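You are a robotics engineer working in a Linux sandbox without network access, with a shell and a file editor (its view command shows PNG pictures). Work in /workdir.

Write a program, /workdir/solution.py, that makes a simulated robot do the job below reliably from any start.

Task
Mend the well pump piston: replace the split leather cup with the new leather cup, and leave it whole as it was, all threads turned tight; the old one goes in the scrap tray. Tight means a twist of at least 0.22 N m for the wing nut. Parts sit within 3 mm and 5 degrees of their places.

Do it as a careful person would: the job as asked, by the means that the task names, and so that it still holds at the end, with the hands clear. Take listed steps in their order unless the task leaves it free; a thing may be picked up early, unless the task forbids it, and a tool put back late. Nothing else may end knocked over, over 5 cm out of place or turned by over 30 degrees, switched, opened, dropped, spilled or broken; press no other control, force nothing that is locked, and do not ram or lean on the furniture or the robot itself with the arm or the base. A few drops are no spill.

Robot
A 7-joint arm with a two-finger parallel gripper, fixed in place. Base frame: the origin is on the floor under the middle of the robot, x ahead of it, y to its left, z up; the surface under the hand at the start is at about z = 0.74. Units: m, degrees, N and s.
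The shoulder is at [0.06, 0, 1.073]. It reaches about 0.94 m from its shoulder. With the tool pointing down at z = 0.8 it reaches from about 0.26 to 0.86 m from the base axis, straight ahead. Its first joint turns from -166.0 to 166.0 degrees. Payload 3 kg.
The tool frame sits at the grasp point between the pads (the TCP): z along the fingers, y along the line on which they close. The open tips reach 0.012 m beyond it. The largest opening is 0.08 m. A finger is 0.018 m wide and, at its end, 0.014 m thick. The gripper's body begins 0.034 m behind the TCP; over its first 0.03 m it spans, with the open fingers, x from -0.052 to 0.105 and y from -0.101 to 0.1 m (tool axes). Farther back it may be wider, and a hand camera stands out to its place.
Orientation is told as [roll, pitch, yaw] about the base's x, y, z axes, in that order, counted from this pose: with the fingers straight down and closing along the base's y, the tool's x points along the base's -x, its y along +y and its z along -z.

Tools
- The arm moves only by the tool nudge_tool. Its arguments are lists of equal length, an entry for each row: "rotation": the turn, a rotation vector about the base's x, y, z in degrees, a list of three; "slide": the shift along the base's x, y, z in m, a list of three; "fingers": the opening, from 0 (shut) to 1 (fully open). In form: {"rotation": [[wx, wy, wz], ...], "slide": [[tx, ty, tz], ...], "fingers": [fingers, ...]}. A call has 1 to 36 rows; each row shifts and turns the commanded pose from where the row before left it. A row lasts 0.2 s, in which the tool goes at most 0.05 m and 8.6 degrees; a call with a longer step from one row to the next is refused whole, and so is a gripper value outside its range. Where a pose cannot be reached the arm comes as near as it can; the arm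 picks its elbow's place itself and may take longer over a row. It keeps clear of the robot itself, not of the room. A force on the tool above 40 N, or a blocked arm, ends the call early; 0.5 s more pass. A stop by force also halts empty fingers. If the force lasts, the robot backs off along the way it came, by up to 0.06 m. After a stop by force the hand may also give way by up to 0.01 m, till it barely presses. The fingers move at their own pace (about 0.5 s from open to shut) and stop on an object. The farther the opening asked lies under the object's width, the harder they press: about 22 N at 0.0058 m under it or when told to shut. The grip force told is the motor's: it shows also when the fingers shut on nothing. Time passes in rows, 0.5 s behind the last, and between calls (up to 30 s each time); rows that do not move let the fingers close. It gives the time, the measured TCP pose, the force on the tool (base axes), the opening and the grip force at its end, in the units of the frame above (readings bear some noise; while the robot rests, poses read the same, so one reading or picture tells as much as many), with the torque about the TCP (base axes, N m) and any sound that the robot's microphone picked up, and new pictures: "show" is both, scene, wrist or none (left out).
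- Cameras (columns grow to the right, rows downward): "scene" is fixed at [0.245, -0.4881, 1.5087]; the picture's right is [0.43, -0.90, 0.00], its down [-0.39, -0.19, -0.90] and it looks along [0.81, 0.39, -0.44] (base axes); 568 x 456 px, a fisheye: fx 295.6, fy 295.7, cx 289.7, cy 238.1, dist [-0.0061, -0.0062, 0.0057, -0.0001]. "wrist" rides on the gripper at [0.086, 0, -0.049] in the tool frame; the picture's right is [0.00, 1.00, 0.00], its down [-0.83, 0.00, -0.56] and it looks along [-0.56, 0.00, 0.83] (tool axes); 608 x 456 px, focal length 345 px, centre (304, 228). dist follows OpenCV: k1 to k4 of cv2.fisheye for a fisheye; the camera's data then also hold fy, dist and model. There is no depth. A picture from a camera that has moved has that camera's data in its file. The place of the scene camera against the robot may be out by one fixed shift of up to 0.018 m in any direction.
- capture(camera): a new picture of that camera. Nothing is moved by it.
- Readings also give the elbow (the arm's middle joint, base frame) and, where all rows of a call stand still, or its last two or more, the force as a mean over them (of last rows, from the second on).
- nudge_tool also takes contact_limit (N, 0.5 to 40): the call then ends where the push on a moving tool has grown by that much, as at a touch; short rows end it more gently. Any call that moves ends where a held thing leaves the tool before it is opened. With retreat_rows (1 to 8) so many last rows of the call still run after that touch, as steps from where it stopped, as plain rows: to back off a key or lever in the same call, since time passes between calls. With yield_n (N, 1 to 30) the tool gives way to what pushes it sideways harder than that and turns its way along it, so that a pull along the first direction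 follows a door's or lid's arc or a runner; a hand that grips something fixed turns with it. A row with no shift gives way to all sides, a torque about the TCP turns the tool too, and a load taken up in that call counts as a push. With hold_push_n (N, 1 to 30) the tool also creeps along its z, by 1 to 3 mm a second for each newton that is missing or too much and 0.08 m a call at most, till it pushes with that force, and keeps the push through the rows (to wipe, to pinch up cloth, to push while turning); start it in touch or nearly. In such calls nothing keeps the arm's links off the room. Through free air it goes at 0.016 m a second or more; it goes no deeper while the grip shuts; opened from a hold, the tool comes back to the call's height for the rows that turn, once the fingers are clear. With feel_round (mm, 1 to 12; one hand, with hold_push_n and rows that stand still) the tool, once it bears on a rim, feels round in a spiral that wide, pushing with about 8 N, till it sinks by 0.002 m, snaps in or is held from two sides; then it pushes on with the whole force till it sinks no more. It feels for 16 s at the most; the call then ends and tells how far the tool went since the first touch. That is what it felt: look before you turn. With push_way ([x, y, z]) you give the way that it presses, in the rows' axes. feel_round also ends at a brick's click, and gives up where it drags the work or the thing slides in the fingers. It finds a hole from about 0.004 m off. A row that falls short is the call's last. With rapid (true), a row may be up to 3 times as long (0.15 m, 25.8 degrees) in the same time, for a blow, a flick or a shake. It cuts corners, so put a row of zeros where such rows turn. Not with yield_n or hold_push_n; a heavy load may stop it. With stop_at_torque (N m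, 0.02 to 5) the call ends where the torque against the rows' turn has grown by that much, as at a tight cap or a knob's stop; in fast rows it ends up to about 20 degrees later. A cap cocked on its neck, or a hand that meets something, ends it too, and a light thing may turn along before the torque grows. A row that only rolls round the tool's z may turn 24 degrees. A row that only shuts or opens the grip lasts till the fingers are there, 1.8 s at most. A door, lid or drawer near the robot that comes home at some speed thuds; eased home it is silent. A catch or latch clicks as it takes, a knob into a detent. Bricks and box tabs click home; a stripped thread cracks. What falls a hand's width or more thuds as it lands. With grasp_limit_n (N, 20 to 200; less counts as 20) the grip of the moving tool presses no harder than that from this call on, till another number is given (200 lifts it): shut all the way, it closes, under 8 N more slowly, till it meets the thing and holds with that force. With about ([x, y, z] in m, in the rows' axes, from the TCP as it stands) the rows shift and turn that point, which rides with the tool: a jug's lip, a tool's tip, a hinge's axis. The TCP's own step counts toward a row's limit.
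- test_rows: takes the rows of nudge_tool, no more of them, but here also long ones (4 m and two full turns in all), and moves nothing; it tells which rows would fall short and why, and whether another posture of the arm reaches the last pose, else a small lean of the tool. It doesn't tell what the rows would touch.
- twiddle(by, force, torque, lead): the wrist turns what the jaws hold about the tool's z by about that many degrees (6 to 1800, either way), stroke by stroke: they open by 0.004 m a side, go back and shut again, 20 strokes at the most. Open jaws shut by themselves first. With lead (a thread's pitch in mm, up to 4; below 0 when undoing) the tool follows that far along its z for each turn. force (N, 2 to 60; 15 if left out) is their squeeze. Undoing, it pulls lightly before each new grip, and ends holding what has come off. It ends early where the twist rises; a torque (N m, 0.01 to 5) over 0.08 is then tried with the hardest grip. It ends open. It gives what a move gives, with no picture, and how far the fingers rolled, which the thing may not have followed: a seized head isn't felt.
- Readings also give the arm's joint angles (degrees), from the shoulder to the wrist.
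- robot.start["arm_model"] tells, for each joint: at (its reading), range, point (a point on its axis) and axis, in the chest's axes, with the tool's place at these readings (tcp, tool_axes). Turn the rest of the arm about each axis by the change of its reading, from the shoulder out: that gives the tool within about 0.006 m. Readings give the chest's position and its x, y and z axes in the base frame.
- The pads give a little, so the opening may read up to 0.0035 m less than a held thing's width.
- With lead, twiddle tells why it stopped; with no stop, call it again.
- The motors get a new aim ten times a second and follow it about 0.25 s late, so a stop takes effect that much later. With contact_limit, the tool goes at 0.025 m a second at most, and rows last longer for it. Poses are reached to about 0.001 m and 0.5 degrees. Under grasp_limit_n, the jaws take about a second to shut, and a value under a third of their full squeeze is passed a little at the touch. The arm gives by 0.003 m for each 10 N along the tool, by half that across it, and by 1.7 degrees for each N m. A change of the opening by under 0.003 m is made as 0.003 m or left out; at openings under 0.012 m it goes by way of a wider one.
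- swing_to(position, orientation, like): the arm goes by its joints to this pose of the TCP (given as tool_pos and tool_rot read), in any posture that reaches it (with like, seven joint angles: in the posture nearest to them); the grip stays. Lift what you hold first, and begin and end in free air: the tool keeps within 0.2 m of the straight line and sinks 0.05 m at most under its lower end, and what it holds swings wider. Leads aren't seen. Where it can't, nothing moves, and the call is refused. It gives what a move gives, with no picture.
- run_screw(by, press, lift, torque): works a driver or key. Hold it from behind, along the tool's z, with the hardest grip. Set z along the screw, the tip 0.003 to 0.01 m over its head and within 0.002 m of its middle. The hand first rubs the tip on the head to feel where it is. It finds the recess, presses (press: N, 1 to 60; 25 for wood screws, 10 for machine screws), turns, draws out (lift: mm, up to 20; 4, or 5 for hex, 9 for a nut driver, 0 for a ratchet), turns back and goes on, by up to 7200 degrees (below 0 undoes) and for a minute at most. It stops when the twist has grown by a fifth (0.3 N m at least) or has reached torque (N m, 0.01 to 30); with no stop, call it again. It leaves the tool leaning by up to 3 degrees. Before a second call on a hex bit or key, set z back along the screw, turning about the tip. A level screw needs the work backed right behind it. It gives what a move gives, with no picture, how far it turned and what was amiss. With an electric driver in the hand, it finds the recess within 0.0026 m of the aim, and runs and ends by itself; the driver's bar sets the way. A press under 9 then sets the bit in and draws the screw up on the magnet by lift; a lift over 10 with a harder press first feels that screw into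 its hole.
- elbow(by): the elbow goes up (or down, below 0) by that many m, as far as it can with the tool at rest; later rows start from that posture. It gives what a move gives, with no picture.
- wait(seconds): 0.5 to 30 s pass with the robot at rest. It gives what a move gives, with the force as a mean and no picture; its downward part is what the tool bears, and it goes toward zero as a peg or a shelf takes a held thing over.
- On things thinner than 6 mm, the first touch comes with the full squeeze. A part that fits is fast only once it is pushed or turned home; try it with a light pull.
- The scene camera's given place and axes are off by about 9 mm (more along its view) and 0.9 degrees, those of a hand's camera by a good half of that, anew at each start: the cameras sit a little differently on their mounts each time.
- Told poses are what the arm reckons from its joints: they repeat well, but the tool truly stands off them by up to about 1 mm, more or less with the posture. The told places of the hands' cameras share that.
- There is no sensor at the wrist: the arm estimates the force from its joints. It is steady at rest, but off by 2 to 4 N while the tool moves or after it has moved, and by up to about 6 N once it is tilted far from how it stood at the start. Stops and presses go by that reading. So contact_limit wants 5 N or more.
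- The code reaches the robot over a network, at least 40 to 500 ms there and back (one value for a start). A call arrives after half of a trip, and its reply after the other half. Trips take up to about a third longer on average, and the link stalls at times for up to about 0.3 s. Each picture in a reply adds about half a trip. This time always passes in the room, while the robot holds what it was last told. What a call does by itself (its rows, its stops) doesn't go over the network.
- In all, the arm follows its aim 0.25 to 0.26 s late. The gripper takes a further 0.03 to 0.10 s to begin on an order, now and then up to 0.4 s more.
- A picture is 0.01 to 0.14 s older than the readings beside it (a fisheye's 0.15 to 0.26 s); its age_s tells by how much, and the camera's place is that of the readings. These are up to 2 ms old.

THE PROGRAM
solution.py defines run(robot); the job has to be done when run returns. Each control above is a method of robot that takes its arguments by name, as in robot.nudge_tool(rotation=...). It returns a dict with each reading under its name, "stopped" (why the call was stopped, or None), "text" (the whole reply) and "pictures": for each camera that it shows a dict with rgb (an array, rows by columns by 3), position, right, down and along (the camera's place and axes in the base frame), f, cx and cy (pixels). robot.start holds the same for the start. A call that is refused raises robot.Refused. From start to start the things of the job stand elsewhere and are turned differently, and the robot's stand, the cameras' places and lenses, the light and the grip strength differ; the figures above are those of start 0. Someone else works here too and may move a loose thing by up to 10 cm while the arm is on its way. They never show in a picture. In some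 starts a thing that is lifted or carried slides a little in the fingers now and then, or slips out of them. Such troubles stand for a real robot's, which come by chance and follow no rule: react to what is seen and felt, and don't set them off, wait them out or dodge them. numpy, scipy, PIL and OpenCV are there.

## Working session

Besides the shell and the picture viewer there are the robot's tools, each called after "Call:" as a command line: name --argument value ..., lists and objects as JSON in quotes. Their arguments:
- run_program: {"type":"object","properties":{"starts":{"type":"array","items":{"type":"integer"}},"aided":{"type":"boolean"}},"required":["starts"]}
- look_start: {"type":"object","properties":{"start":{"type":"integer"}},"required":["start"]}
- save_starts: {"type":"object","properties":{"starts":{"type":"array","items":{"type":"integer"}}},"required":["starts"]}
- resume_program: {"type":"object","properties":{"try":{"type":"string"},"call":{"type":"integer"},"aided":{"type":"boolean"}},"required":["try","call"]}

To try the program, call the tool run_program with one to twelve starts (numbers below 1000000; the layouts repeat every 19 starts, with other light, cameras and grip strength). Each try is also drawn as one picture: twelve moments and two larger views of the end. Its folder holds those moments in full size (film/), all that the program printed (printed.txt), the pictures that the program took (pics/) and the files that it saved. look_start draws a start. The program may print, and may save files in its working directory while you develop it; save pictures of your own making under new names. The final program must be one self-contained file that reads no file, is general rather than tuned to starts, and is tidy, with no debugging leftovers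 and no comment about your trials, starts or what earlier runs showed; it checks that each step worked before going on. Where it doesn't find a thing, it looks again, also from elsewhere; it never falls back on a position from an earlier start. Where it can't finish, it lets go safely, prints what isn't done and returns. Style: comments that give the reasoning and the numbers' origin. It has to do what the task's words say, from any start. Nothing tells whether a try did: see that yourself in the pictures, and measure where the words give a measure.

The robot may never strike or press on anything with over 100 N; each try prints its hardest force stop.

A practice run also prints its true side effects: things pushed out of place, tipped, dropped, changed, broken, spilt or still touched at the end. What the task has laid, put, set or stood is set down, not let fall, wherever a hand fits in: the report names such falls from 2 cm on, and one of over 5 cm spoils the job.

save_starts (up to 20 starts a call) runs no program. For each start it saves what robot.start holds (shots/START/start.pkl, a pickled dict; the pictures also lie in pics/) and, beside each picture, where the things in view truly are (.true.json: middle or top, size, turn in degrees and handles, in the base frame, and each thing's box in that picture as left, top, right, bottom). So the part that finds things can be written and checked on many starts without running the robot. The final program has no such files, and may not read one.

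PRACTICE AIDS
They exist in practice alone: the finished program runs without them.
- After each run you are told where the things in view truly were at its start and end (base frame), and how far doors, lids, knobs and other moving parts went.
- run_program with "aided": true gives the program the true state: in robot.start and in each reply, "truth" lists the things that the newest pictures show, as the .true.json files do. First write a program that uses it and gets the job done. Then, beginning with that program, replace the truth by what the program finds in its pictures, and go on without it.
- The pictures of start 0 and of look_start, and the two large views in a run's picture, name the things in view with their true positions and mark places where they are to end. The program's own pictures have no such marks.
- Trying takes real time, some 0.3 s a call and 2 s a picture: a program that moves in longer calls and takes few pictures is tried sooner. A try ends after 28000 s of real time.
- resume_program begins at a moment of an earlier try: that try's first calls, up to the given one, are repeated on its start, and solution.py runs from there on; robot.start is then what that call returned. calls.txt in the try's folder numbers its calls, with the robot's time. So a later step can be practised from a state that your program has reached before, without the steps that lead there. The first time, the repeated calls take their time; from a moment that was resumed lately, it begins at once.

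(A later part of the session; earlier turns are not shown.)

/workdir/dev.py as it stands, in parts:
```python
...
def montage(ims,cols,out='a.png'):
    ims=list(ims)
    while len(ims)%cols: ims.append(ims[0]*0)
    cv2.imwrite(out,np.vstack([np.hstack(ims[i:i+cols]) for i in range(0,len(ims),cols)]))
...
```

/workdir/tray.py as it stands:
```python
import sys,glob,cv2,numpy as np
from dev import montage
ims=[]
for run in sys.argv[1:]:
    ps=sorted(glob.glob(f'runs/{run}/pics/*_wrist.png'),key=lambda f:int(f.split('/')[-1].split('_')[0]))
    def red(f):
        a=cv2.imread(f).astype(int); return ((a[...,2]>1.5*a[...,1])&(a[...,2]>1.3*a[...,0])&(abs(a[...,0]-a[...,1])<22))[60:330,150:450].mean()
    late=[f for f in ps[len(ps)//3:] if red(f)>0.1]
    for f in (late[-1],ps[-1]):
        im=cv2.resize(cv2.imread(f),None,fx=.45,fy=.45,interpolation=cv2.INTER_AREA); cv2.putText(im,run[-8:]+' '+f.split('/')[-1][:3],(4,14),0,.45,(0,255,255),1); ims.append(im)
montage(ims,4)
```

Call:
run_program --starts '[1900,23752,41803,77904,133005,171006,228007,285008,304010,418011,456012,513015]'

```text
start 1900: the program ran to its end; ended at 806 s after 333 calls; force stops 0; side effects: none; picture: runs/030_start1900/film.png
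truly, at the start (base frame, m): leather cup middle [0.34, 0.348, 0.749], turned -173.0 degrees; brass spacer middle [0.541, 0.371, 0.832], turned -45.0 degrees; leather cup middle [0.541, 0.371, 0.859], turned -45.0 degrees; piston follower middle [0.541, 0.371, 0.867], turned -45.0 degrees; wing nut middle [0.541, 0.371, 0.893], turned -45.0 degrees; split leather cup middle [0.541, 0.371, 0.819], turned -45.0 degrees; scrap tray top [0.805, 0.196, 0.744], turned -56.0 degrees
truly, at the end (base frame, m): leather cup middle [0.541, 0.371, 0.819], turned 175.0 degrees; brass spacer middle [0.541, 0.372, 0.832], turned -41.0 degrees; leather cup middle [0.54, 0.371, 0.859], turned -46.0 degrees; piston follower middle [0.541, 0.371, 0.867], turned -42.0 degrees; wing nut middle [0.541, 0.371, 0.893], turned 5.0 degrees; split leather cup middle [0.807, 0.196, 0.753], turned -16.0 degrees; scrap tray top [0.805, 0.197, 0.744], turned -56.0 degrees; leaflet middle [0.707, 0.537, 0.873], turned -47.0 degrees; scrap tray middle [0.805, 0.197, 0.752], turned -56.0 degrees
Done: the new cup is in, the wing nut is tight and the split cup is in the tray.

start 23752: the program ran to its end; ended at 858 s after 353 calls; force stops 0; side effects: none; picture: runs/030_start23752/film.png
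truly, at the start (base frame, m): leather cup middle [0.619, 0.302, 0.749], turned 143.0 degrees; brass spacer middle [0.541, 0.371, 0.832], turned -45.0 degrees; leather cup middle [0.541, 0.371, 0.859], turned -45.0 degrees; piston follower middle [0.541, 0.371, 0.867], turned -45.0 degrees; wing nut middle [0.541, 0.371, 0.893], turned -45.0 degrees; split leather cup middle [0.541, 0.371, 0.819], turned -45.0 degrees; scrap tray top [0.716, 0.167, 0.744], turned -29.0 degrees
truly, at the end (base frame, m): leather cup middle [0.542, 0.371, 0.819], turned 100.0 degrees; brass spacer middle [0.541, 0.372, 0.832], turned -44.0 degrees; leather cup middle [0.541, 0.371, 0.859], turned -45.0 degrees; piston follower middle [0.541, 0.372, 0.867], turned -44.0 degrees; wing nut middle [0.541, 0.371, 0.893], turned 4.0 degrees; leaflet middle [0.695, 0.624, 0.873], turned -53.0 degrees; scrap tray middle [0.716, 0.167, 0.752], turned -29.0 degrees
Done: the new cup is in, the wing nut is tight and the split cup is in the tray.

start 41803: the program ran to its end; ended at 921 s after 330 calls; force stops 0; side effects: none; picture: runs/030_start41803/film.png
truly, at the start (base frame, m): leather cup middle [0.476, 0.528, 0.749], turned -122.0 degrees; brass spacer middle [0.47, 0.442, 0.832], turned -45.0 degrees; leather cup middle [0.47, 0.442, 0.859], turned -45.0 degrees; piston follower middle [0.47, 0.442, 0.867], turned -45.0 degrees; wing nut middle [0.47, 0.442, 0.893], turned -45.0 degrees; split leather cup middle [0.47, 0.442, 0.819], turned -45.0 degrees; scrap tray top [0.592, 0.201, 0.744], turned -54.0 degrees
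truly, at the end (base frame, m): leather cup middle [0.47, 0.442, 0.819], turned -6.0 degrees; brass spacer middle [0.471, 0.442, 0.832], turned -45.0 degrees; leather cup middle [0.471, 0.442, 0.859], turned -55.0 degrees; piston follower middle [0.47, 0.442, 0.867], turned -44.0 degrees; wing nut middle [0.47, 0.442, 0.893], turned 14.0 degrees; leaflet middle [0.64, 0.643, 0.873], turned -40.0 degrees
fit the new cup: it has to be brought out first; trying again
Done: the new cup is in, the wing nut is tight and the split cup is in the tray.

start 77904: the program ran to its end; ended at 791 s after 315 calls; force stops 0; side effects: none; picture: runs/030_start77904/film.png
truly, at the start (base frame, m): leather cup middle [0.758, 0.097, 0.749], turned 136.0 degrees; brass spacer middle [0.745, -0.02, 0.832], turned -90.0 degrees; leather cup middle [0.745, -0.02, 0.859], turned -90.0 degrees; piston follower middle [0.745, -0.02, 0.867], turned -90.0 degrees; wing nut middle [0.745, -0.02, 0.893], turned -90.0 degrees; split leather cup middle [0.745, -0.02, 0.819], turned -90.0 degrees; scrap tray top [0.814, -0.335, 0.744], turned -106.0 degrees
truly, at the end (base frame, m): leather cup middle [0.745, -0.02, 0.819], turned 138.0 degrees; brass spacer middle [0.745, -0.02, 0.832], turned -89.0 degrees; leather cup middle [0.745, -0.02, 0.859], turned -90.0 degrees; piston follower middle [0.746, -0.02, 0.867], turned -90.0 degrees; wing nut middle [0.745, -0.02, 0.893], turned -26.0 degrees; leaflet middle [0.992, 0.095, 0.873], turned -100.0 degrees
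Done: the new cup is in, the wing nut is tight and the split cup is in the tray.

start 133005: the program ran to its end; ended at 918 s after 369 calls; force stops 0; side effects: none; picture: runs/030_start133005/film.png
truly, at the start (base frame, m): leather cup middle [0.303, 0.583, 0.749], turned -23.0 degrees; brass spacer middle [0.506, 0.477, 0.832], turned -45.0 degrees; leather cup middle [0.506, 0.477, 0.859], turned -45.0 degrees; piston follower middle [0.506, 0.477, 0.867], turned -45.0 degrees; wing nut middle [0.506, 0.477, 0.893], turned -45.0 degrees; split leather cup middle [0.506, 0.477, 0.819], turned -45.0 degrees; scrap tray top [0.677, 0.304, 0.744], turned -47.0 degrees
truly, at the end (base frame, m): leather cup middle [0.506, 0.478, 0.819], turned -42.0 degrees; brass spacer middle [0.505, 0.478, 0.832], turned -77.0 degrees; leather cup middle [0.506, 0.477, 0.859], turned -44.0 degrees; piston follower middle [0.505, 0.477, 0.867], turned -42.0 degrees; wing nut middle [0.506, 0.477, 0.893], turned 18.0 degrees; split leather cup middle [0.68, 0.305, 0.753], turned -24.0 degrees; scrap tray top [0.677, 0.304, 0.744], turned -47.0 degrees; leaflet middle [0.62, 0.642, 0.873], turned -37.0 degrees; scrap tray middle [0.677, 0.304, 0.752], turned -47.0 degrees
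take off the spacer: it slipped out of the fingers; trying again
Done: the new cup is in, the wing nut is tight and the split cup is in the tray.

start 171006: the program ran to its end; ended at 795 s after 331 calls; force stops 0; side effects: none; picture: runs/030_start171006/film.png
truly, at the start (base frame, m): leather cup middle [0.507, 0.52, 0.749], turned -117.0 degrees; brass spacer middle [0.647, 0.407, 0.832], turned -45.0 degrees; leather cup middle [0.647, 0.407, 0.859], turned -45.0 degrees; piston follower middle [0.647, 0.407, 0.867], turned -45.0 degrees; wing nut middle [0.647, 0.407, 0.893], turned -45.0 degrees; split leather cup middle [0.647, 0.407, 0.819], turned -45.0 degrees; scrap tray top [0.762, 0.21, 0.744], turned -23.0 degrees
truly, at the end (base frame, m): leather cup middle [0.647, 0.407, 0.819], turned -131.0 degrees; brass spacer middle [0.647, 0.407, 0.832], turned -43.0 degrees; leather cup middle [0.647, 0.407, 0.859], turned -45.0 degrees; piston follower middle [0.648, 0.406, 0.867], turned -44.0 degrees; wing nut middle [0.647, 0.407, 0.893], turned 2.0 degrees; split leather cup middle [0.763, 0.21, 0.753], turned -92.0 degrees; scrap tray top [0.762, 0.21, 0.744], turned -23.0 degrees; leaflet middle [0.913, 0.517, 0.873], turned -53.0 degrees; scrap tray middle [0.762, 0.21, 0.752], turned -23.0 degrees
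Done: the new cup is in, the wing nut is tight and the split cup is in the tray.

start 228007: the program ran to its end; ended at 936 s after 320 calls; force stops 0; side effects: none; picture: runs/030_start228007/film.png
truly, at the start (base frame, m): leather cup middle [0.483, 0.59, 0.749], turned 100.0 degrees; brass spacer middle [0.576, 0.548, 0.832], turned -45.0 degrees; leather cup middle [0.576, 0.548, 0.859], turned -45.0 degrees; piston follower middle [0.576, 0.548, 0.867], turned -45.0 degrees; wing nut middle [0.576, 0.548, 0.893], turned -45.0 degrees; split leather cup middle [0.576, 0.548, 0.819], turned -45.0 degrees; scrap tray top [0.766, 0.382, 0.744], turned -43.0 degrees
truly, at the end (base frame, m): leather cup middle [0.576, 0.548, 0.819], turned 92.0 degrees; brass spacer middle [0.577, 0.548, 0.832], turned -45.0 degrees; leather cup middle [0.576, 0.548, 0.859], turned -45.0 degrees; piston follower middle [0.576, 0.548, 0.867], turned -41.0 degrees; wing nut middle [0.576, 0.548, 0.893], turned 12.0 degrees; split leather cup middle [0.769, 0.382, 0.753], turned -22.0 degrees; scrap tray top [0.766, 0.382, 0.744], turned -43.0 degrees; leaflet middle [0.81, 0.689, 0.873], turned -32.0 degrees; scrap tray middle [0.766, 0.382, 0.752], turned -43.0 degrees
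Done: the new cup is in, the wing nut is tight and the split cup is in the tray.

start 285008: the program ran to its end; ended at 801 s after 316 calls; force stops 0; side effects: none; picture: runs/030_start285008/film.png
truly, at the start (base frame, m): leather cup middle [-0.003, 0.682, 0.749], turned 165.0 degrees; brass spacer middle [0.12, 0.595, 0.832], turned 0.0 degrees; leather cup middle [0.12, 0.595, 0.859], turned 0.0 degrees; piston follower middle [0.12, 0.595, 0.867], turned 0.0 degrees; wing nut middle [0.12, 0.595, 0.893], turned 0.0 degrees; split leather cup middle [0.12, 0.595, 0.819], turned 0.0 degrees; scrap tray top [0.352, 0.599, 0.744], turned 4.0 degrees
truly, at the end (base frame, m): leather cup middle [0.119, 0.595, 0.819], turned 153.0 degrees; brass spacer middle [0.12, 0.595, 0.832], turned 2.0 degrees; leather cup middle [0.119, 0.595, 0.859], turned -10.0 degrees; piston follower middle [0.119, 0.595, 0.867], turned 3.0 degrees; wing nut middle [0.12, 0.595, 0.893], turned 48.0 degrees; split leather cup middle [0.36, 0.6, 0.753], turned -73.0 degrees; scrap tray top [0.352, 0.599, 0.744], turned 4.0 degrees; scrap tray middle [0.352, 0.599, 0.752], turned 4.0 degrees; leaflet middle [0.194, 0.906, 0.873], turned 7.0 degrees
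Done: the new cup is in, the wing nut is tight and the split cup is in the tray.

start 304010: the program ran to its end; ended at 840 s after 338 calls; force stops 0; side effects: none; picture: runs/030_start304010/film.png
truly, at the start (base frame, m): leather cup middle [0.472, 0.418, 0.749], turned 142.0 degrees; brass spacer middle [0.576, 0.407, 0.832], turned -45.0 degrees; leather cup middle [0.576, 0.407, 0.859], turned -45.0 degrees; piston follower middle [0.576, 0.407, 0.867], turned -45.0 degrees; wing nut middle [0.576, 0.407, 0.893], turned -45.0 degrees; split leather cup middle [0.576, 0.407, 0.819], turned -45.0 degrees; scrap tray top [0.794, 0.233, 0.744], turned -38.0 degrees
truly, at the end (base frame, m): leather cup middle [0.577, 0.407, 0.819], turned 136.0 degrees; brass spacer middle [0.577, 0.407, 0.832], turned -44.0 degrees; leather cup middle [0.576, 0.407, 0.859], turned -45.0 degrees; piston follower middle [0.577, 0.406, 0.867], turned -44.0 degrees; wing nut middle [0.576, 0.407, 0.893], turned 5.0 degrees; split leather cup middle [0.799, 0.232, 0.753], turned -4.0 degrees; scrap tray top [0.794, 0.233, 0.744], turned -38.0 degrees; leaflet middle [0.808, 0.561, 0.873], turned -49.0 degrees; scrap tray middle [0.794, 0.233, 0.752], turned -38.0 degrees
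Done: the new cup is in, the wing nut is tight and the split cup is in the tray.

start 418011: the program ran to its end; ended at 841 s after 323 calls; force stops 0; side effects: none; picture: runs/030_start418011/film.png
truly, at the start (base frame, m): leather cup middle [0.481, 0.233, 0.749], turned 153.0 degrees; brass spacer middle [0.576, 0.406, 0.832], turned -45.0 degrees; leather cup middle [0.576, 0.406, 0.859], turned -45.0 degrees; piston follower middle [0.576, 0.406, 0.867], turned -45.0 degrees; wing nut middle [0.576, 0.406, 0.893], turned -45.0 degrees; split leather cup middle [0.576, 0.406, 0.819], turned -45.0 degrees; scrap tray top [0.641, 0.173, 0.744], turned -41.0 degrees
truly, at the end (base frame, m): leather cup middle [0.576, 0.407, 0.819], turned 162.0 degrees; brass spacer middle [0.576, 0.407, 0.832], turned -44.0 degrees; leather cup middle [0.576, 0.407, 0.859], turned -45.0 degrees; piston follower middle [0.576, 0.407, 0.867], turned -44.0 degrees; wing nut middle [0.576, 0.406, 0.893], turned 4.0 degrees; split leather cup middle [0.648, 0.169, 0.753], turned -115.0 degrees; scrap tray top [0.641, 0.173, 0.744], turned -41.0 degrees; leaflet middle [0.677, 0.584, 0.873], turned -61.0 degrees; scrap tray middle [0.641, 0.173, 0.752], turned -41.0 degrees
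Done: the new cup is in, the wing nut is tight and the split cup is in the tray.

start 456012: the program ran to its end; ended at 890 s after 349 calls; force stops 0; side effects: none; picture: runs/030_start456012/film.png
truly, at the start (base frame, m): leather cup middle [0.544, 0.512, 0.749], turned 124.0 degrees; brass spacer middle [0.541, 0.371, 0.832], turned -45.0 degrees; leather cup middle [0.541, 0.371, 0.859], turned -45.0 degrees; piston follower middle [0.541, 0.371, 0.867], turned -45.0 degrees; wing nut middle [0.541, 0.371, 0.893], turned -45.0 degrees; split leather cup middle [0.541, 0.371, 0.819], turned -45.0 degrees; scrap tray top [0.687, 0.249, 0.744], turned -68.0 degrees
truly, at the end (base frame, m): leather cup middle [0.541, 0.371, 0.819], turned 95.0 degrees; brass spacer middle [0.541, 0.371, 0.832], turned -41.0 degrees; leather cup middle [0.541, 0.371, 0.859], turned -45.0 degrees; piston follower middle [0.541, 0.372, 0.867], turned -42.0 degrees; wing nut middle [0.541, 0.371, 0.893], turned 1.0 degrees; split leather cup middle [0.687, 0.248, 0.753], turned -30.0 degrees; scrap tray top [0.687, 0.249, 0.744], turned -68.0 degrees; leaflet middle [0.738, 0.558, 0.873], turned -42.0 degrees; scrap tray middle [0.687, 0.249, 0.752], turned -68.0 degrees
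fit the wing nut: the fingers missed it; trying again
Done: the new cup is in, the wing nut is tight and the split cup is in the tray.

start 513015: the program ran to its end; ended at 968 s after 353 calls; force stops 0; side effects: none; picture: runs/030_start513015/film.png
truly, at the start (base frame, m): leather cup middle [0.45, 0.55, 0.749], turned -101.0 degrees; brass spacer middle [0.576, 0.477, 0.832], turned -45.0 degrees; leather cup middle [0.576, 0.477, 0.859], turned -45.0 degrees; piston follower middle [0.576, 0.477, 0.867], turned -45.0 degrees; wing nut middle [0.576, 0.477, 0.893], turned -45.0 degrees; split leather cup middle [0.576, 0.477, 0.819], turned -45.0 degrees; scrap tray top [0.721, 0.214, 0.744], turned -78.0 degrees
truly, at the end (base frame, m): leather cup middle [0.577, 0.477, 0.819], turned -112.0 degrees; brass spacer middle [0.577, 0.477, 0.832], turned -36.0 degrees; leather cup middle [0.577, 0.477, 0.859], turned -46.0 degrees; piston follower middle [0.577, 0.477, 0.867], turned -44.0 degrees; wing nut middle [0.576, 0.477, 0.893], turned 4.0 degrees; split leather cup middle [0.724, 0.212, 0.753], turned -49.0 degrees; scrap tray top [0.722, 0.214, 0.744], turned -78.0 degrees; leaflet middle [0.797, 0.617, 0.873], turned -60.0 degrees; scrap tray middle [0.722, 0.214, 0.752], turned -78.0 degrees
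fit the spacer: it slipped out of the fingers; trying again
fit the spacer: it slipped out of the fingers; trying again
Done: the new cup is in, the wing nut is tight and the split cup is in the tray.
```

```bash
cd /workdir && cmp solution.py solution_v28.py && echo same && python tray.py 030_start23752 030_start41803 030_start77904 && ls -la a.png && ls -d */ | head -50
```

```text
same
-rw-r--r-- 1 agent agent 476370 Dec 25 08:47 a.png
pics/
runs/
shots/
src/
src_v17/
src_v26/
start0/
```

```bash
cd /workdir && cat tray.py && ls -d tries/030* 2>/dev/null || find . -maxdepth 2 -name '030_*'
```

```text
import sys,glob,cv2,numpy as np
from dev import montage
ims=[]
for run in sys.argv[1:]:
    ps=sorted(glob.glob(f'runs/{run}/pics/*_wrist.png'),key=lambda f:int(f.split('/')[-1].split('_')[0]))
    def red(f):
        a=cv2.imread(f).astype(int); return ((a[...,2]>1.5*a[...,1])&(a[...,2]>1.3*a[...,0])&(abs(a[...,0]-a[...,1])<22))[60:330,150:450].mean()
    late=[f for f in ps[len(ps)//3:] if red(f)>0.1]
    for f in (late[-1],ps[-1]):
        im=cv2.resize(cv2.imread(f),None,fx=.45,fy=.45,interpolation=cv2.INTER_AREA); cv2.putText(im,run[-8:]+' '+f.split('/')[-1][:3],(4,14),0,.45,(0,255,255),1); ims.append(im)
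montage(ims,4)
./runs/030_start456012
./runs/030_start228007
./runs/030_start171006
./runs/030_start285008
./runs/030_start23752
./runs/030_start1900
./runs/030_start41803
./runs/030_start418011
./runs/030_start133005
./runs/030_start77904
./runs/030_start304010
./runs/030_start513015
```

View /workdir/a.png

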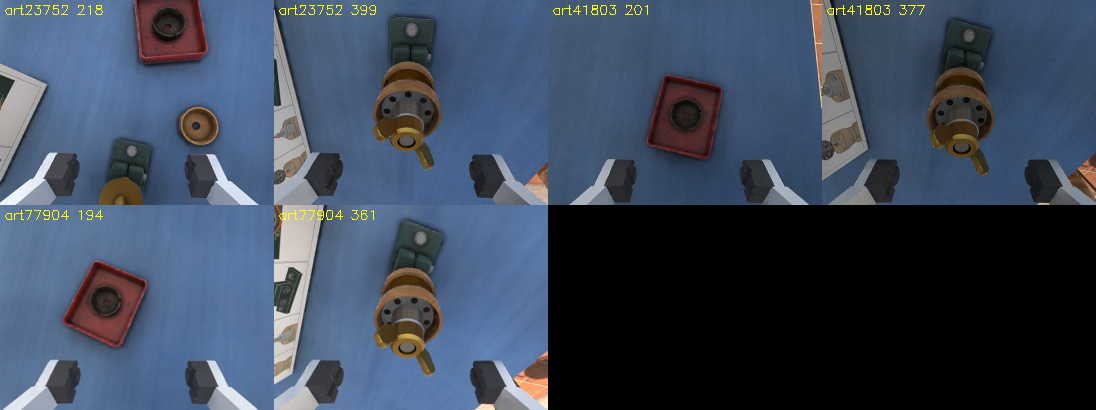

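```bash
cd /workdir && cat runs/030_start456012/printed.txt | head -60; head -40 runs/030_start456012/calls.txt | cut -c1-200; ls runs/030_start456012 runs/030_start456012/pics | head -80
```

```text
fit the wing nut: the fingers missed it; trying again
Done: the new cup is in, the wing nut is tight and the split cup is in the tray.
1 7.9 s nudge_tool
2 8.8 s nudge_tool
3 13.3 s nudge_tool
4 17.9 s nudge_tool
5 22.4 s nudge_tool
6 25.3 s nudge_tool
7 30.6 s nudge_tool
8 34.6 s nudge_tool
9 39.0 s nudge_tool
10 43.4 s nudge_tool
11 58.6 s nudge_tool
12 61.5 s nudge_tool
13 63.1 s nudge_tool
14 64.4 s nudge_tool
15 66.2 s nudge_tool
16 68.1 s nudge_tool
17 73.3 s nudge_tool
18 74.7 s nudge_tool
19 76.7 s nudge_tool
20 82.6 s nudge_tool
21 84.4 s nudge_tool
22 86.4 s nudge_tool
23 90.9 s nudge_tool
24 92.3 s nudge_tool
25 94.2 s nudge_tool
26 100.2 s nudge_tool
27 102.0 s nudge_tool
28 103.1 s nudge_tool
29 104.2 s nudge_tool
30 105.4 s nudge_tool
31 107.3 s nudge_tool
32 111.7 s nudge_tool
33 113.0 s nudge_tool
34 114.8 s nudge_tool
35 120.7 s nudge_tool
36 122.5 s nudge_tool
37 123.7 s nudge_tool
38 125.6 s nudge_tool
39 130.2 s nudge_tool
40 131.4 s nudge_tool
runs/030_start456012:
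calls.txt
film
film.png
pics
printed.txt
solution.py

runs/030_start456012/pics:
000_scene.json
000_scene.png
000_wrist.json
000_wrist.png
003_wrist.json
003_wrist.png
004_wrist.json
004_wrist.png
006_wrist.json
006_wrist.png
007_wrist.json
007_wrist.png
009_wrist.json
009_wrist.png
010_wrist.json
010_wrist.png
012_wrist.json
012_wrist.png
013_wrist.json
013_wrist.png
015_wrist.json
015_wrist.png
020_wrist.json
020_wrist.png
028_wrist.json
028_wrist.png
036_wrist.json
036_wrist.png
048_wrist.json
048_wrist.png
057_wrist.json
057_wrist.png
067_wrist.json
067_wrist.png
076_wrist.json
076_wrist.png
085_wrist.json
085_wrist.png
096_wrist.json
096_wrist.png
104_wrist.json
104_wrist.png
116_wrist.json
116_wrist.png
123_wrist.json
123_wrist.png
141_wrist.json
141_wrist.png
157_wrist.json
157_wrist.png
173_wrist.json
173_wrist.png
188_wrist.json
188_wrist.png
190_wrist.json
190_wrist.png
196_wrist.json
196_wrist.png
198_wrist.json
198_wrist.png
205_wrist.json
205_wrist.png
207_wrist.json
207_wrist.png
213_wrist.json
213_wrist.png
215_wrist.json
215_wrist.png
223_wrist.json
223_wrist.png
224_wrist.json
```

```bash
cd /workdir && ls runs/030_start456012/pics/*_wrist.png | sed 's/.*\///; s/_wrist.png//' | tr '\n' ' ' && python - <<'E'
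import glob,cv2
from dev import montage
ps=sorted(glob.glob('runs/030_start456012/pics/*_wrist.png'),key=lambda f:int(f.split('/')[-1].split('_')[0]))
ims=[]
for f in ps[-20:]:
    im=cv2.resize(cv2.imread(f),None,fx=.4,fy=.4,interpolation=cv2.INTER_AREA); cv2.putText(im,f.split('/')[-1][:3],(4,14),0,.45,(0,255,255),1); ims.append(im)
montage(ims,5)
E
```

```text
000 003 004 006 007 009 010 012 013 015 020 028 036 048 057 067 076 085 096 104 116 123 141 157 173 188 190 196 198 205 207 213 215 223 224 232 234 241 242 250 252 255 256 261 263 268 273 275 277 289 290 300 308 318 323 330 336 343 348 357 367 372 383 395 
```

View /workdir/a.png

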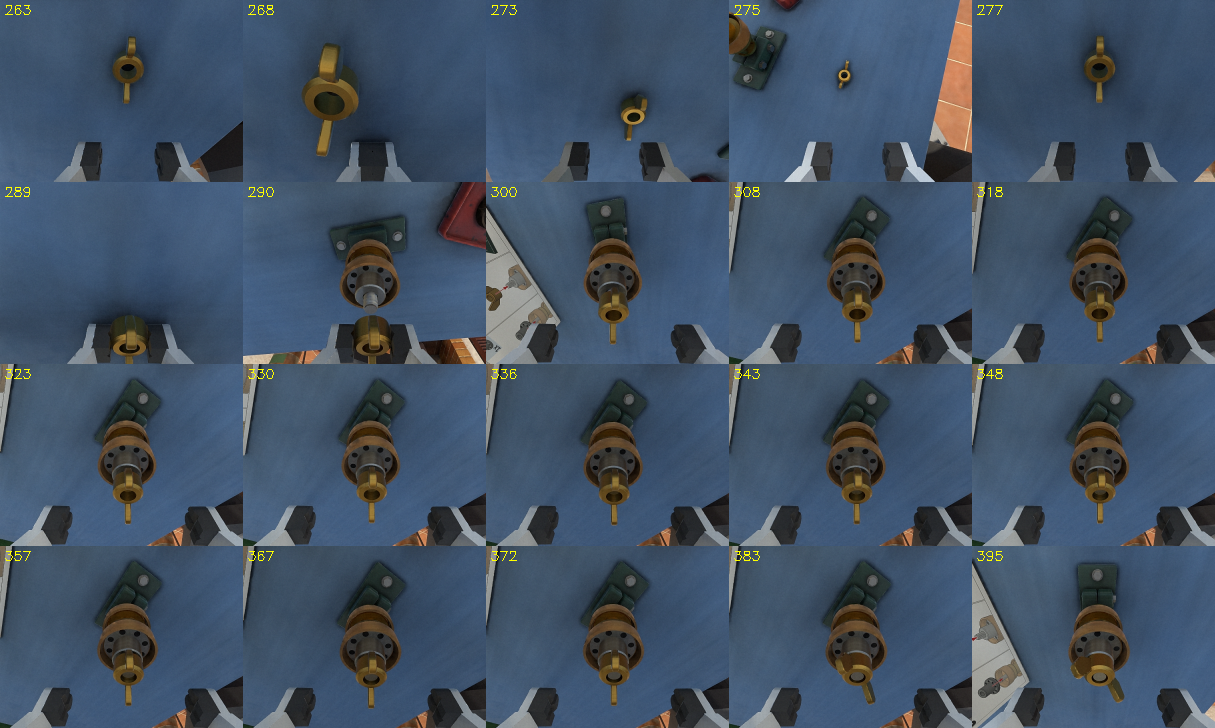

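Call:
run_program --starts '[600001,612345,633333,650017,677777,701234,724680,801357,845021,888888,912003,987654]'

```text
start 600001: the program ran to its end; ended at 880 s after 324 calls; force stops 0; side effects: none; picture: runs/031_start600001/film.png
truly, at the start (base frame, m): leather cup middle [0.34, 0.348, 0.749], turned -173.0 degrees; brass spacer middle [0.541, 0.371, 0.832], turned -45.0 degrees; leather cup middle [0.541, 0.371, 0.859], turned -45.0 degrees; piston follower middle [0.541, 0.371, 0.867], turned -45.0 degrees; wing nut middle [0.541, 0.371, 0.893], turned -45.0 degrees; split leather cup middle [0.541, 0.371, 0.819], turned -45.0 degrees; scrap tray top [0.805, 0.196, 0.744], turned -56.0 degrees
truly, at the end (base frame, m): leather cup middle [0.541, 0.371, 0.819], turned -175.0 degrees; brass spacer middle [0.541, 0.371, 0.832], turned -43.0 degrees; leather cup middle [0.541, 0.371, 0.859], turned -45.0 degrees; piston follower middle [0.541, 0.371, 0.867], turned -43.0 degrees; wing nut middle [0.541, 0.371, 0.893], turned 8.0 degrees; split leather cup middle [0.808, 0.196, 0.753], turned -16.0 degrees; scrap tray top [0.805, 0.196, 0.744], turned -56.0 degrees; leaflet middle [0.708, 0.536, 0.873], turned -47.0 degrees; scrap tray middle [0.805, 0.196, 0.752], turned -56.0 degrees
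fit the spacer: it slipped out of the fingers; trying again
Done: the new cup is in, the wing nut is tight and the split cup is in the tray.

start 612345: the program ran to its end; ended at 871 s after 343 calls; force stops 0; side effects: none; picture: runs/031_start612345/film.png
truly, at the start (base frame, m): leather cup middle [0.494, -0.43, 0.749], turned -89.0 degrees; brass spacer middle [0.442, -0.399, 0.832], turned -135.0 degrees; leather cup middle [0.442, -0.399, 0.859], turned -135.0 degrees; piston follower middle [0.442, -0.399, 0.867], turned -135.0 degrees; wing nut middle [0.442, -0.399, 0.893], turned -135.0 degrees; split leather cup middle [0.442, -0.399, 0.819], turned -135.0 degrees; scrap tray top [0.276, -0.462, 0.744], turned -99.0 degrees
truly, at the end (base frame, m): leather cup middle [0.443, -0.399, 0.819], turned 50.0 degrees; brass spacer middle [0.443, -0.399, 0.832], turned -86.0 degrees; leather cup middle [0.443, -0.399, 0.859], turned -134.0 degrees; piston follower middle [0.442, -0.399, 0.867], turned -104.0 degrees; wing nut middle [0.442, -0.399, 0.893], turned -75.0 degrees; split leather cup middle [0.276, -0.462, 0.753], turned 168.0 degrees; scrap tray top [0.276, -0.462, 0.744], turned -99.0 degrees; leaflet middle [0.647, -0.569, 0.873], turned -144.0 degrees; scrap tray middle [0.276, -0.462, 0.752], turned -99.0 degrees
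fit the new cup: it has to be brought out first; trying again
fit the follower: it slipped out of the fingers; trying again
Done: the new cup is in, the wing nut is tight and the split cup is in the tray.

start 633333: the program ran to its end; ended at 801 s after 355 calls; force stops 0; side effects: none; picture: runs/031_start633333/film.png
truly, at the start (base frame, m): leather cup middle [0.507, 0.52, 0.749], turned -117.0 degrees; brass spacer middle [0.647, 0.406, 0.832], turned -45.0 degrees; leather cup middle [0.647, 0.406, 0.859], turned -45.0 degrees; piston follower middle [0.647, 0.406, 0.867], turned -45.0 degrees; wing nut middle [0.647, 0.406, 0.893], turned -45.0 degrees; split leather cup middle [0.647, 0.406, 0.819], turned -45.0 degrees; scrap tray top [0.762, 0.21, 0.744], turned -23.0 degrees
truly, at the end (base frame, m): leather cup middle [0.647, 0.407, 0.819], turned -130.0 degrees; brass spacer middle [0.647, 0.407, 0.832], turned -43.0 degrees; leather cup middle [0.647, 0.407, 0.859], turned -45.0 degrees; piston follower middle [0.648, 0.407, 0.867], turned -44.0 degrees; wing nut middle [0.647, 0.406, 0.893], turned 3.0 degrees; split leather cup middle [0.763, 0.207, 0.753], turned -92.0 degrees; scrap tray top [0.762, 0.21, 0.744], turned -23.0 degrees; leaflet middle [0.914, 0.517, 0.873], turned -53.0 degrees; scrap tray middle [0.762, 0.21, 0.752], turned -23.0 degrees
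Done: the new cup is in, the wing nut is tight and the split cup is in the tray.

start 650017: the program ran to its end; ended at 886 s after 359 calls; force stops 0; side effects: none; picture: runs/031_start650017/film.png
truly, at the start (base frame, m): leather cup middle [-0.002, 0.682, 0.749], turned 165.0 degrees; brass spacer middle [0.12, 0.595, 0.832], turned 0.0 degrees; leather cup middle [0.12, 0.595, 0.859], turned 0.0 degrees; piston follower middle [0.12, 0.595, 0.867], turned 0.0 degrees; wing nut middle [0.12, 0.595, 0.893], turned 0.0 degrees; split leather cup middle [0.12, 0.595, 0.819], turned 0.0 degrees; scrap tray top [0.352, 0.599, 0.744], turned 4.0 degrees
truly, at the end (base frame, m): leather cup middle [0.12, 0.595, 0.819], turned 152.0 degrees; brass spacer middle [0.12, 0.595, 0.832], turned 1.0 degrees; leather cup middle [0.12, 0.595, 0.859], turned -9.0 degrees; piston follower middle [0.12, 0.595, 0.867], turned 2.0 degrees; wing nut middle [0.12, 0.595, 0.893], turned 47.0 degrees; split leather cup middle [0.356, 0.596, 0.753], turned -75.0 degrees; scrap tray top [0.352, 0.599, 0.744], turned 4.0 degrees; scrap tray middle [0.352, 0.599, 0.752], turned 4.0 degrees; leaflet middle [0.195, 0.906, 0.873], turned 7.0 degrees
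fit the upper cup: it slipped out of the fingers; trying again
Done: the new cup is in, the wing nut is tight and the split cup is in the tray.

start 677777: the program ran to its end; ended at 894 s after 320 calls; force stops 0; side effects: none; picture: runs/031_start677777/film.png
truly, at the start (base frame, m): leather cup middle [0.546, 0.556, 0.749], turned -162.0 degrees; brass spacer middle [0.647, 0.477, 0.832], turned -45.0 degrees; leather cup middle [0.647, 0.477, 0.859], turned -45.0 degrees; piston follower middle [0.647, 0.477, 0.867], turned -45.0 degrees; wing nut middle [0.647, 0.477, 0.893], turned -45.0 degrees; split leather cup middle [0.647, 0.477, 0.819], turned -45.0 degrees; scrap tray top [0.832, 0.264, 0.744], turned -48.0 degrees
truly, at the end (base frame, m): leather cup middle [0.648, 0.477, 0.819], turned -172.0 degrees; brass spacer middle [0.647, 0.478, 0.832], turned -41.0 degrees; leather cup middle [0.647, 0.478, 0.859], turned -45.0 degrees; piston follower middle [0.647, 0.478, 0.867], turned -44.0 degrees; wing nut middle [0.647, 0.477, 0.893], turned 7.0 degrees; split leather cup middle [0.838, 0.264, 0.753], turned -14.0 degrees; scrap tray top [0.832, 0.264, 0.744], turned -48.0 degrees; leaflet middle [0.861, 0.587, 0.873], turned -44.0 degrees; scrap tray middle [0.832, 0.264, 0.752], turned -48.0 degrees
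Done: the new cup is in, the wing nut is tight and the split cup is in the tray.

start 701234: the program ran to its end; ended at 841 s after 358 calls; force stops 0; side effects: none; picture: runs/031_start701234/film.png
truly, at the start (base frame, m): leather cup middle [0.842, 0.093, 0.749], turned -116.0 degrees; brass spacer middle [0.745, 0.03, 0.832], turned -90.0 degrees; leather cup middle [0.745, 0.03, 0.859], turned -90.0 degrees; piston follower middle [0.745, 0.03, 0.867], turned -90.0 degrees; wing nut middle [0.745, 0.03, 0.893], turned -90.0 degrees; split leather cup middle [0.745, 0.03, 0.819], turned -90.0 degrees; scrap tray top [0.784, -0.27, 0.744], turned -115.0 degrees
truly, at the end (base frame, m): leather cup middle [0.745, 0.03, 0.819], turned 161.0 degrees; brass spacer middle [0.745, 0.031, 0.832], turned -89.0 degrees; leather cup middle [0.745, 0.031, 0.859], turned -99.0 degrees; piston follower middle [0.745, 0.03, 0.867], turned -90.0 degrees; wing nut middle [0.745, 0.03, 0.893], turned -25.0 degrees; split leather cup middle [0.784, -0.27, 0.753], turned -91.0 degrees; scrap tray top [0.784, -0.27, 0.744], turned -115.0 degrees; leaflet middle [1.033, 0.017, 0.873], turned -86.0 degrees; scrap tray middle [0.784, -0.27, 0.752], turned -115.0 degrees
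fit the new cup: it has to be brought out first; trying again
Done: the new cup is in, the wing nut is tight and the split cup is in the tray.

start 724680: the program ran to its end; ended at 845 s after 353 calls; force stops 0; side effects: none; picture: runs/031_start724680/film.png
truly, at the start (base frame, m): leather cup middle [0.842, 0.093, 0.749], turned -116.0 degrees; brass spacer middle [0.745, 0.03, 0.832], turned -90.0 degrees; leather cup middle [0.745, 0.03, 0.859], turned -90.0 degrees; piston follower middle [0.745, 0.03, 0.867], turned -90.0 degrees; wing nut middle [0.745, 0.03, 0.893], turned -90.0 degrees; split leather cup middle [0.745, 0.03, 0.819], turned -90.0 degrees; scrap tray top [0.784, -0.27, 0.744], turned -115.0 degrees
truly, at the end (base frame, m): leather cup middle [0.745, 0.031, 0.819], turned 10.0 degrees; brass spacer middle [0.745, 0.031, 0.832], turned -90.0 degrees; leather cup middle [0.745, 0.03, 0.859], turned -91.0 degrees; piston follower middle [0.745, 0.03, 0.867], turned -90.0 degrees; wing nut middle [0.745, 0.03, 0.893], turned -25.0 degrees; split leather cup middle [0.785, -0.274, 0.753], turned -91.0 degrees; scrap tray top [0.784, -0.27, 0.744], turned -115.0 degrees; leaflet middle [1.033, 0.017, 0.873], turned -86.0 degrees; scrap tray middle [0.784, -0.27, 0.752], turned -115.0 degrees
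fit the new cup: it has to be brought out first; trying again
Done: the new cup is in, the wing nut is tight and the split cup is in the tray.

start 801357: the program ran to its end; ended at 877 s after 337 calls; force stops 0; side effects: none; picture: runs/031_start801357/film.png
truly, at the start (base frame, m): leather cup middle [0.494, -0.43, 0.749], turned -89.0 degrees; brass spacer middle [0.442, -0.399, 0.832], turned -135.0 degrees; leather cup middle [0.442, -0.399, 0.859], turned -135.0 degrees; piston follower middle [0.442, -0.399, 0.867], turned -135.0 degrees; wing nut middle [0.442, -0.399, 0.893], turned -135.0 degrees; split leather cup middle [0.442, -0.399, 0.819], turned -135.0 degrees; scrap tray top [0.276, -0.462, 0.744], turned -99.0 degrees
truly, at the end (base frame, m): leather cup middle [0.442, -0.4, 0.819], turned -29.0 degrees; brass spacer middle [0.442, -0.4, 0.832], turned -141.0 degrees; leather cup middle [0.443, -0.4, 0.859], turned -135.0 degrees; piston follower middle [0.443, -0.4, 0.867], turned -135.0 degrees; wing nut middle [0.442, -0.399, 0.893], turned -73.0 degrees; split leather cup middle [0.276, -0.463, 0.753], turned 178.0 degrees; scrap tray top [0.276, -0.463, 0.744], turned -99.0 degrees; leaflet middle [0.647, -0.569, 0.873], turned -144.0 degrees; scrap tray middle [0.276, -0.463, 0.752], turned -99.0 degrees
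fit the new cup: it has to be brought out first; trying again
Done: the new cup is in, the wing nut is tight and the split cup is in the tray.

start 845021: the program ran to its end; ended at 875 s after 338 calls; force stops 0; side effects: none; picture: runs/031_start845021/film.png
truly, at the start (base frame, m): leather cup middle [0.45, 0.55, 0.749], turned -101.0 degrees; brass spacer middle [0.576, 0.477, 0.832], turned -45.0 degrees; leather cup middle [0.576, 0.477, 0.859], turned -45.0 degrees; piston follower middle [0.576, 0.477, 0.867], turned -45.0 degrees; wing nut middle [0.576, 0.477, 0.893], turned -45.0 degrees; split leather cup middle [0.576, 0.477, 0.819], turned -45.0 degrees; scrap tray top [0.721, 0.214, 0.744], turned -78.0 degrees
truly, at the end (base frame, m): leather cup middle [0.576, 0.477, 0.819], turned -110.0 degrees; brass spacer middle [0.576, 0.478, 0.832], turned -45.0 degrees; leather cup middle [0.577, 0.478, 0.859], turned -45.0 degrees; piston follower middle [0.576, 0.477, 0.867], turned -45.0 degrees; wing nut middle [0.576, 0.477, 0.893], turned 11.0 degrees; split leather cup middle [0.722, 0.214, 0.753], turned -48.0 degrees; scrap tray top [0.721, 0.214, 0.744], turned -78.0 degrees; leaflet middle [0.797, 0.617, 0.873], turned -60.0 degrees; scrap tray middle [0.721, 0.214, 0.752], turned -78.0 degrees
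Done: the new cup is in, the wing nut is tight and the split cup is in the tray.

start 888888: the program ran to its end; ended at 858 s after 314 calls; force stops 0; side effects: none; picture: runs/031_start888888/film.png
truly, at the start (base frame, m): leather cup middle [0.481, 0.233, 0.749], turned 153.0 degrees; brass spacer middle [0.576, 0.406, 0.832], turned -45.0 degrees; leather cup middle [0.576, 0.406, 0.859], turned -45.0 degrees; piston follower middle [0.576, 0.406, 0.867], turned -45.0 degrees; wing nut middle [0.576, 0.406, 0.893], turned -45.0 degrees; split leather cup middle [0.576, 0.406, 0.819], turned -45.0 degrees; scrap tray top [0.641, 0.173, 0.744], turned -41.0 degrees
truly, at the end (base frame, m): leather cup middle [0.577, 0.407, 0.819], turned 162.0 degrees; brass spacer middle [0.577, 0.407, 0.832], turned -44.0 degrees; leather cup middle [0.577, 0.407, 0.859], turned -45.0 degrees; piston follower middle [0.577, 0.407, 0.867], turned -43.0 degrees; wing nut middle [0.576, 0.406, 0.893], turned 4.0 degrees; split leather cup middle [0.646, 0.167, 0.753], turned -116.0 degrees; scrap tray top [0.641, 0.173, 0.744], turned -41.0 degrees; leaflet middle [0.677, 0.584, 0.873], turned -61.0 degrees; scrap tray middle [0.641, 0.173, 0.752], turned -41.0 degrees
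Done: the new cup is in, the wing nut is tight and the split cup is in the tray.

start 912003: the program ran to its end; ended at 830 s after 345 calls; force stops 0; side effects: none; picture: runs/031_start912003/film.png
truly, at the start (base frame, m): leather cup middle [0.476, 0.528, 0.749], turned -122.0 degrees; brass spacer middle [0.47, 0.442, 0.832], turned -45.0 degrees; leather cup middle [0.47, 0.442, 0.859], turned -45.0 degrees; piston follower middle [0.47, 0.442, 0.867], turned -45.0 degrees; wing nut middle [0.47, 0.442, 0.893], turned -45.0 degrees; split leather cup middle [0.47, 0.442, 0.819], turned -45.0 degrees; scrap tray top [0.592, 0.201, 0.744], turned -54.0 degrees
truly, at the end (base frame, m): leather cup middle [0.47, 0.441, 0.819], turned -7.0 degrees; brass spacer middle [0.471, 0.442, 0.832], turned -45.0 degrees; leather cup middle [0.471, 0.442, 0.859], turned -57.0 degrees; piston follower middle [0.471, 0.442, 0.867], turned -45.0 degrees; wing nut middle [0.47, 0.442, 0.893], turned 7.0 degrees; leaflet middle [0.64, 0.643, 0.873], turned -40.0 degrees
fit the new cup: it has to be brought out first; trying again
Done: the new cup is in, the wing nut is tight and the split cup is in the tray.

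start 987654: the program ran to its end; ended at 781 s after 311 calls; force stops 0; side effects: none; picture: runs/031_start987654/film.png
truly, at the start (base frame, m): leather cup middle [0.45, 0.55, 0.749], turned -101.0 degrees; brass spacer middle [0.576, 0.477, 0.832], turned -45.0 degrees; leather cup middle [0.576, 0.477, 0.859], turned -45.0 degrees; piston follower middle [0.576, 0.477, 0.867], turned -45.0 degrees; wing nut middle [0.576, 0.477, 0.893], turned -45.0 degrees; split leather cup middle [0.576, 0.477, 0.819], turned -45.0 degrees; scrap tray top [0.721, 0.214, 0.744], turned -78.0 degrees
truly, at the end (base frame, m): leather cup middle [0.577, 0.477, 0.819], turned -101.0 degrees; brass spacer middle [0.576, 0.478, 0.832], turned -45.0 degrees; leather cup middle [0.577, 0.478, 0.859], turned -37.0 degrees; piston follower middle [0.577, 0.477, 0.867], turned -45.0 degrees; wing nut middle [0.576, 0.477, 0.893], turned 6.0 degrees; split leather cup middle [0.725, 0.212, 0.753], turned -48.0 degrees; scrap tray top [0.721, 0.214, 0.744], turned -78.0 degrees; leaflet middle [0.797, 0.617, 0.873], turned -60.0 degrees; scrap tray middle [0.721, 0.214, 0.752], turned -78.0 degrees
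Done: the new cup is in, the wing nut is tight and the split cup is in the tray.
```

```bash
cd /workdir && python tray.py 031_start912003 031_start600001 031_start612345 031_start650017 && cmp solution.py solution_v28.py && python lint.py; for r in 028 029 030 031; do grep -H -v '^Done' runs/${r}_*/printed.txt; done | sed 's#runs/##; s#/printed.txt##' | grep -v 'brought out first'; echo; cat runs/0{28,29,30,31}_*/printed.txt | grep -c '^Done'; cat runs/0{28,29,30,31}_*/printed.txt | grep -c 'slipped'; grep -l slipped runs/0{28,29,30,31}_*/printed.txt | wc -l; cat runs/0{28,29,30,31}_*/printed.txt | grep -c 'missed'
```

```text
unused {'__init__', '_', 'run'}
undefined set()
1362 lines
028_start55:fit the wing nut: it slipped out of the fingers; trying again
028_start55:fit the wing nut: it has to be stood up first; trying again
028_start55:fit the wing nut: it has to be stood up first; trying again
028_start56:take off the spacer: it slipped out of the fingers; trying again
028_start56:fit the wing nut: it slipped out of the fingers; trying again
028_start58:take off the follower: it slipped out of the fingers; trying again
028_start58:fit the spacer: it slipped out of the fingers; trying again
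029_start190013:take off the follower: it slipped out of the fingers; trying again
029_start66:take off the spacer: it slipped out of the fingers; trying again
029_start72:fit the upper cup: it slipped out of the fingers; trying again
029_start760009:fit the spacer: it slipped out of the fingers; trying again
029_start760009:fit the spacer: it slipped out of the fingers; trying again
029_start760009:fit the wing nut: the fingers missed it; trying again
030_start133005:take off the spacer: it slipped out of the fingers; trying again
030_start456012:fit the wing nut: the fingers missed it; trying again
030_start513015:fit the spacer: it slipped out of the fingers; trying again
030_start513015:fit the spacer: it slipped out of the fingers; trying again
031_start600001:fit the spacer: it slipped out of the fingers; trying again
031_start612345:fit the follower: it slipped out of the fingers; trying again
031_start650017:fit the upper cup: it slipped out of the fingers; trying again

48
16
12
2
```

View /workdir/a.png

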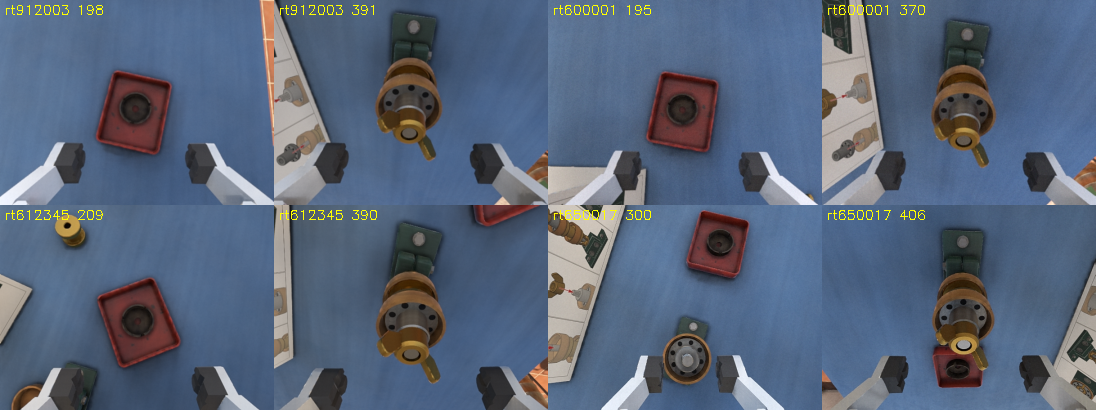

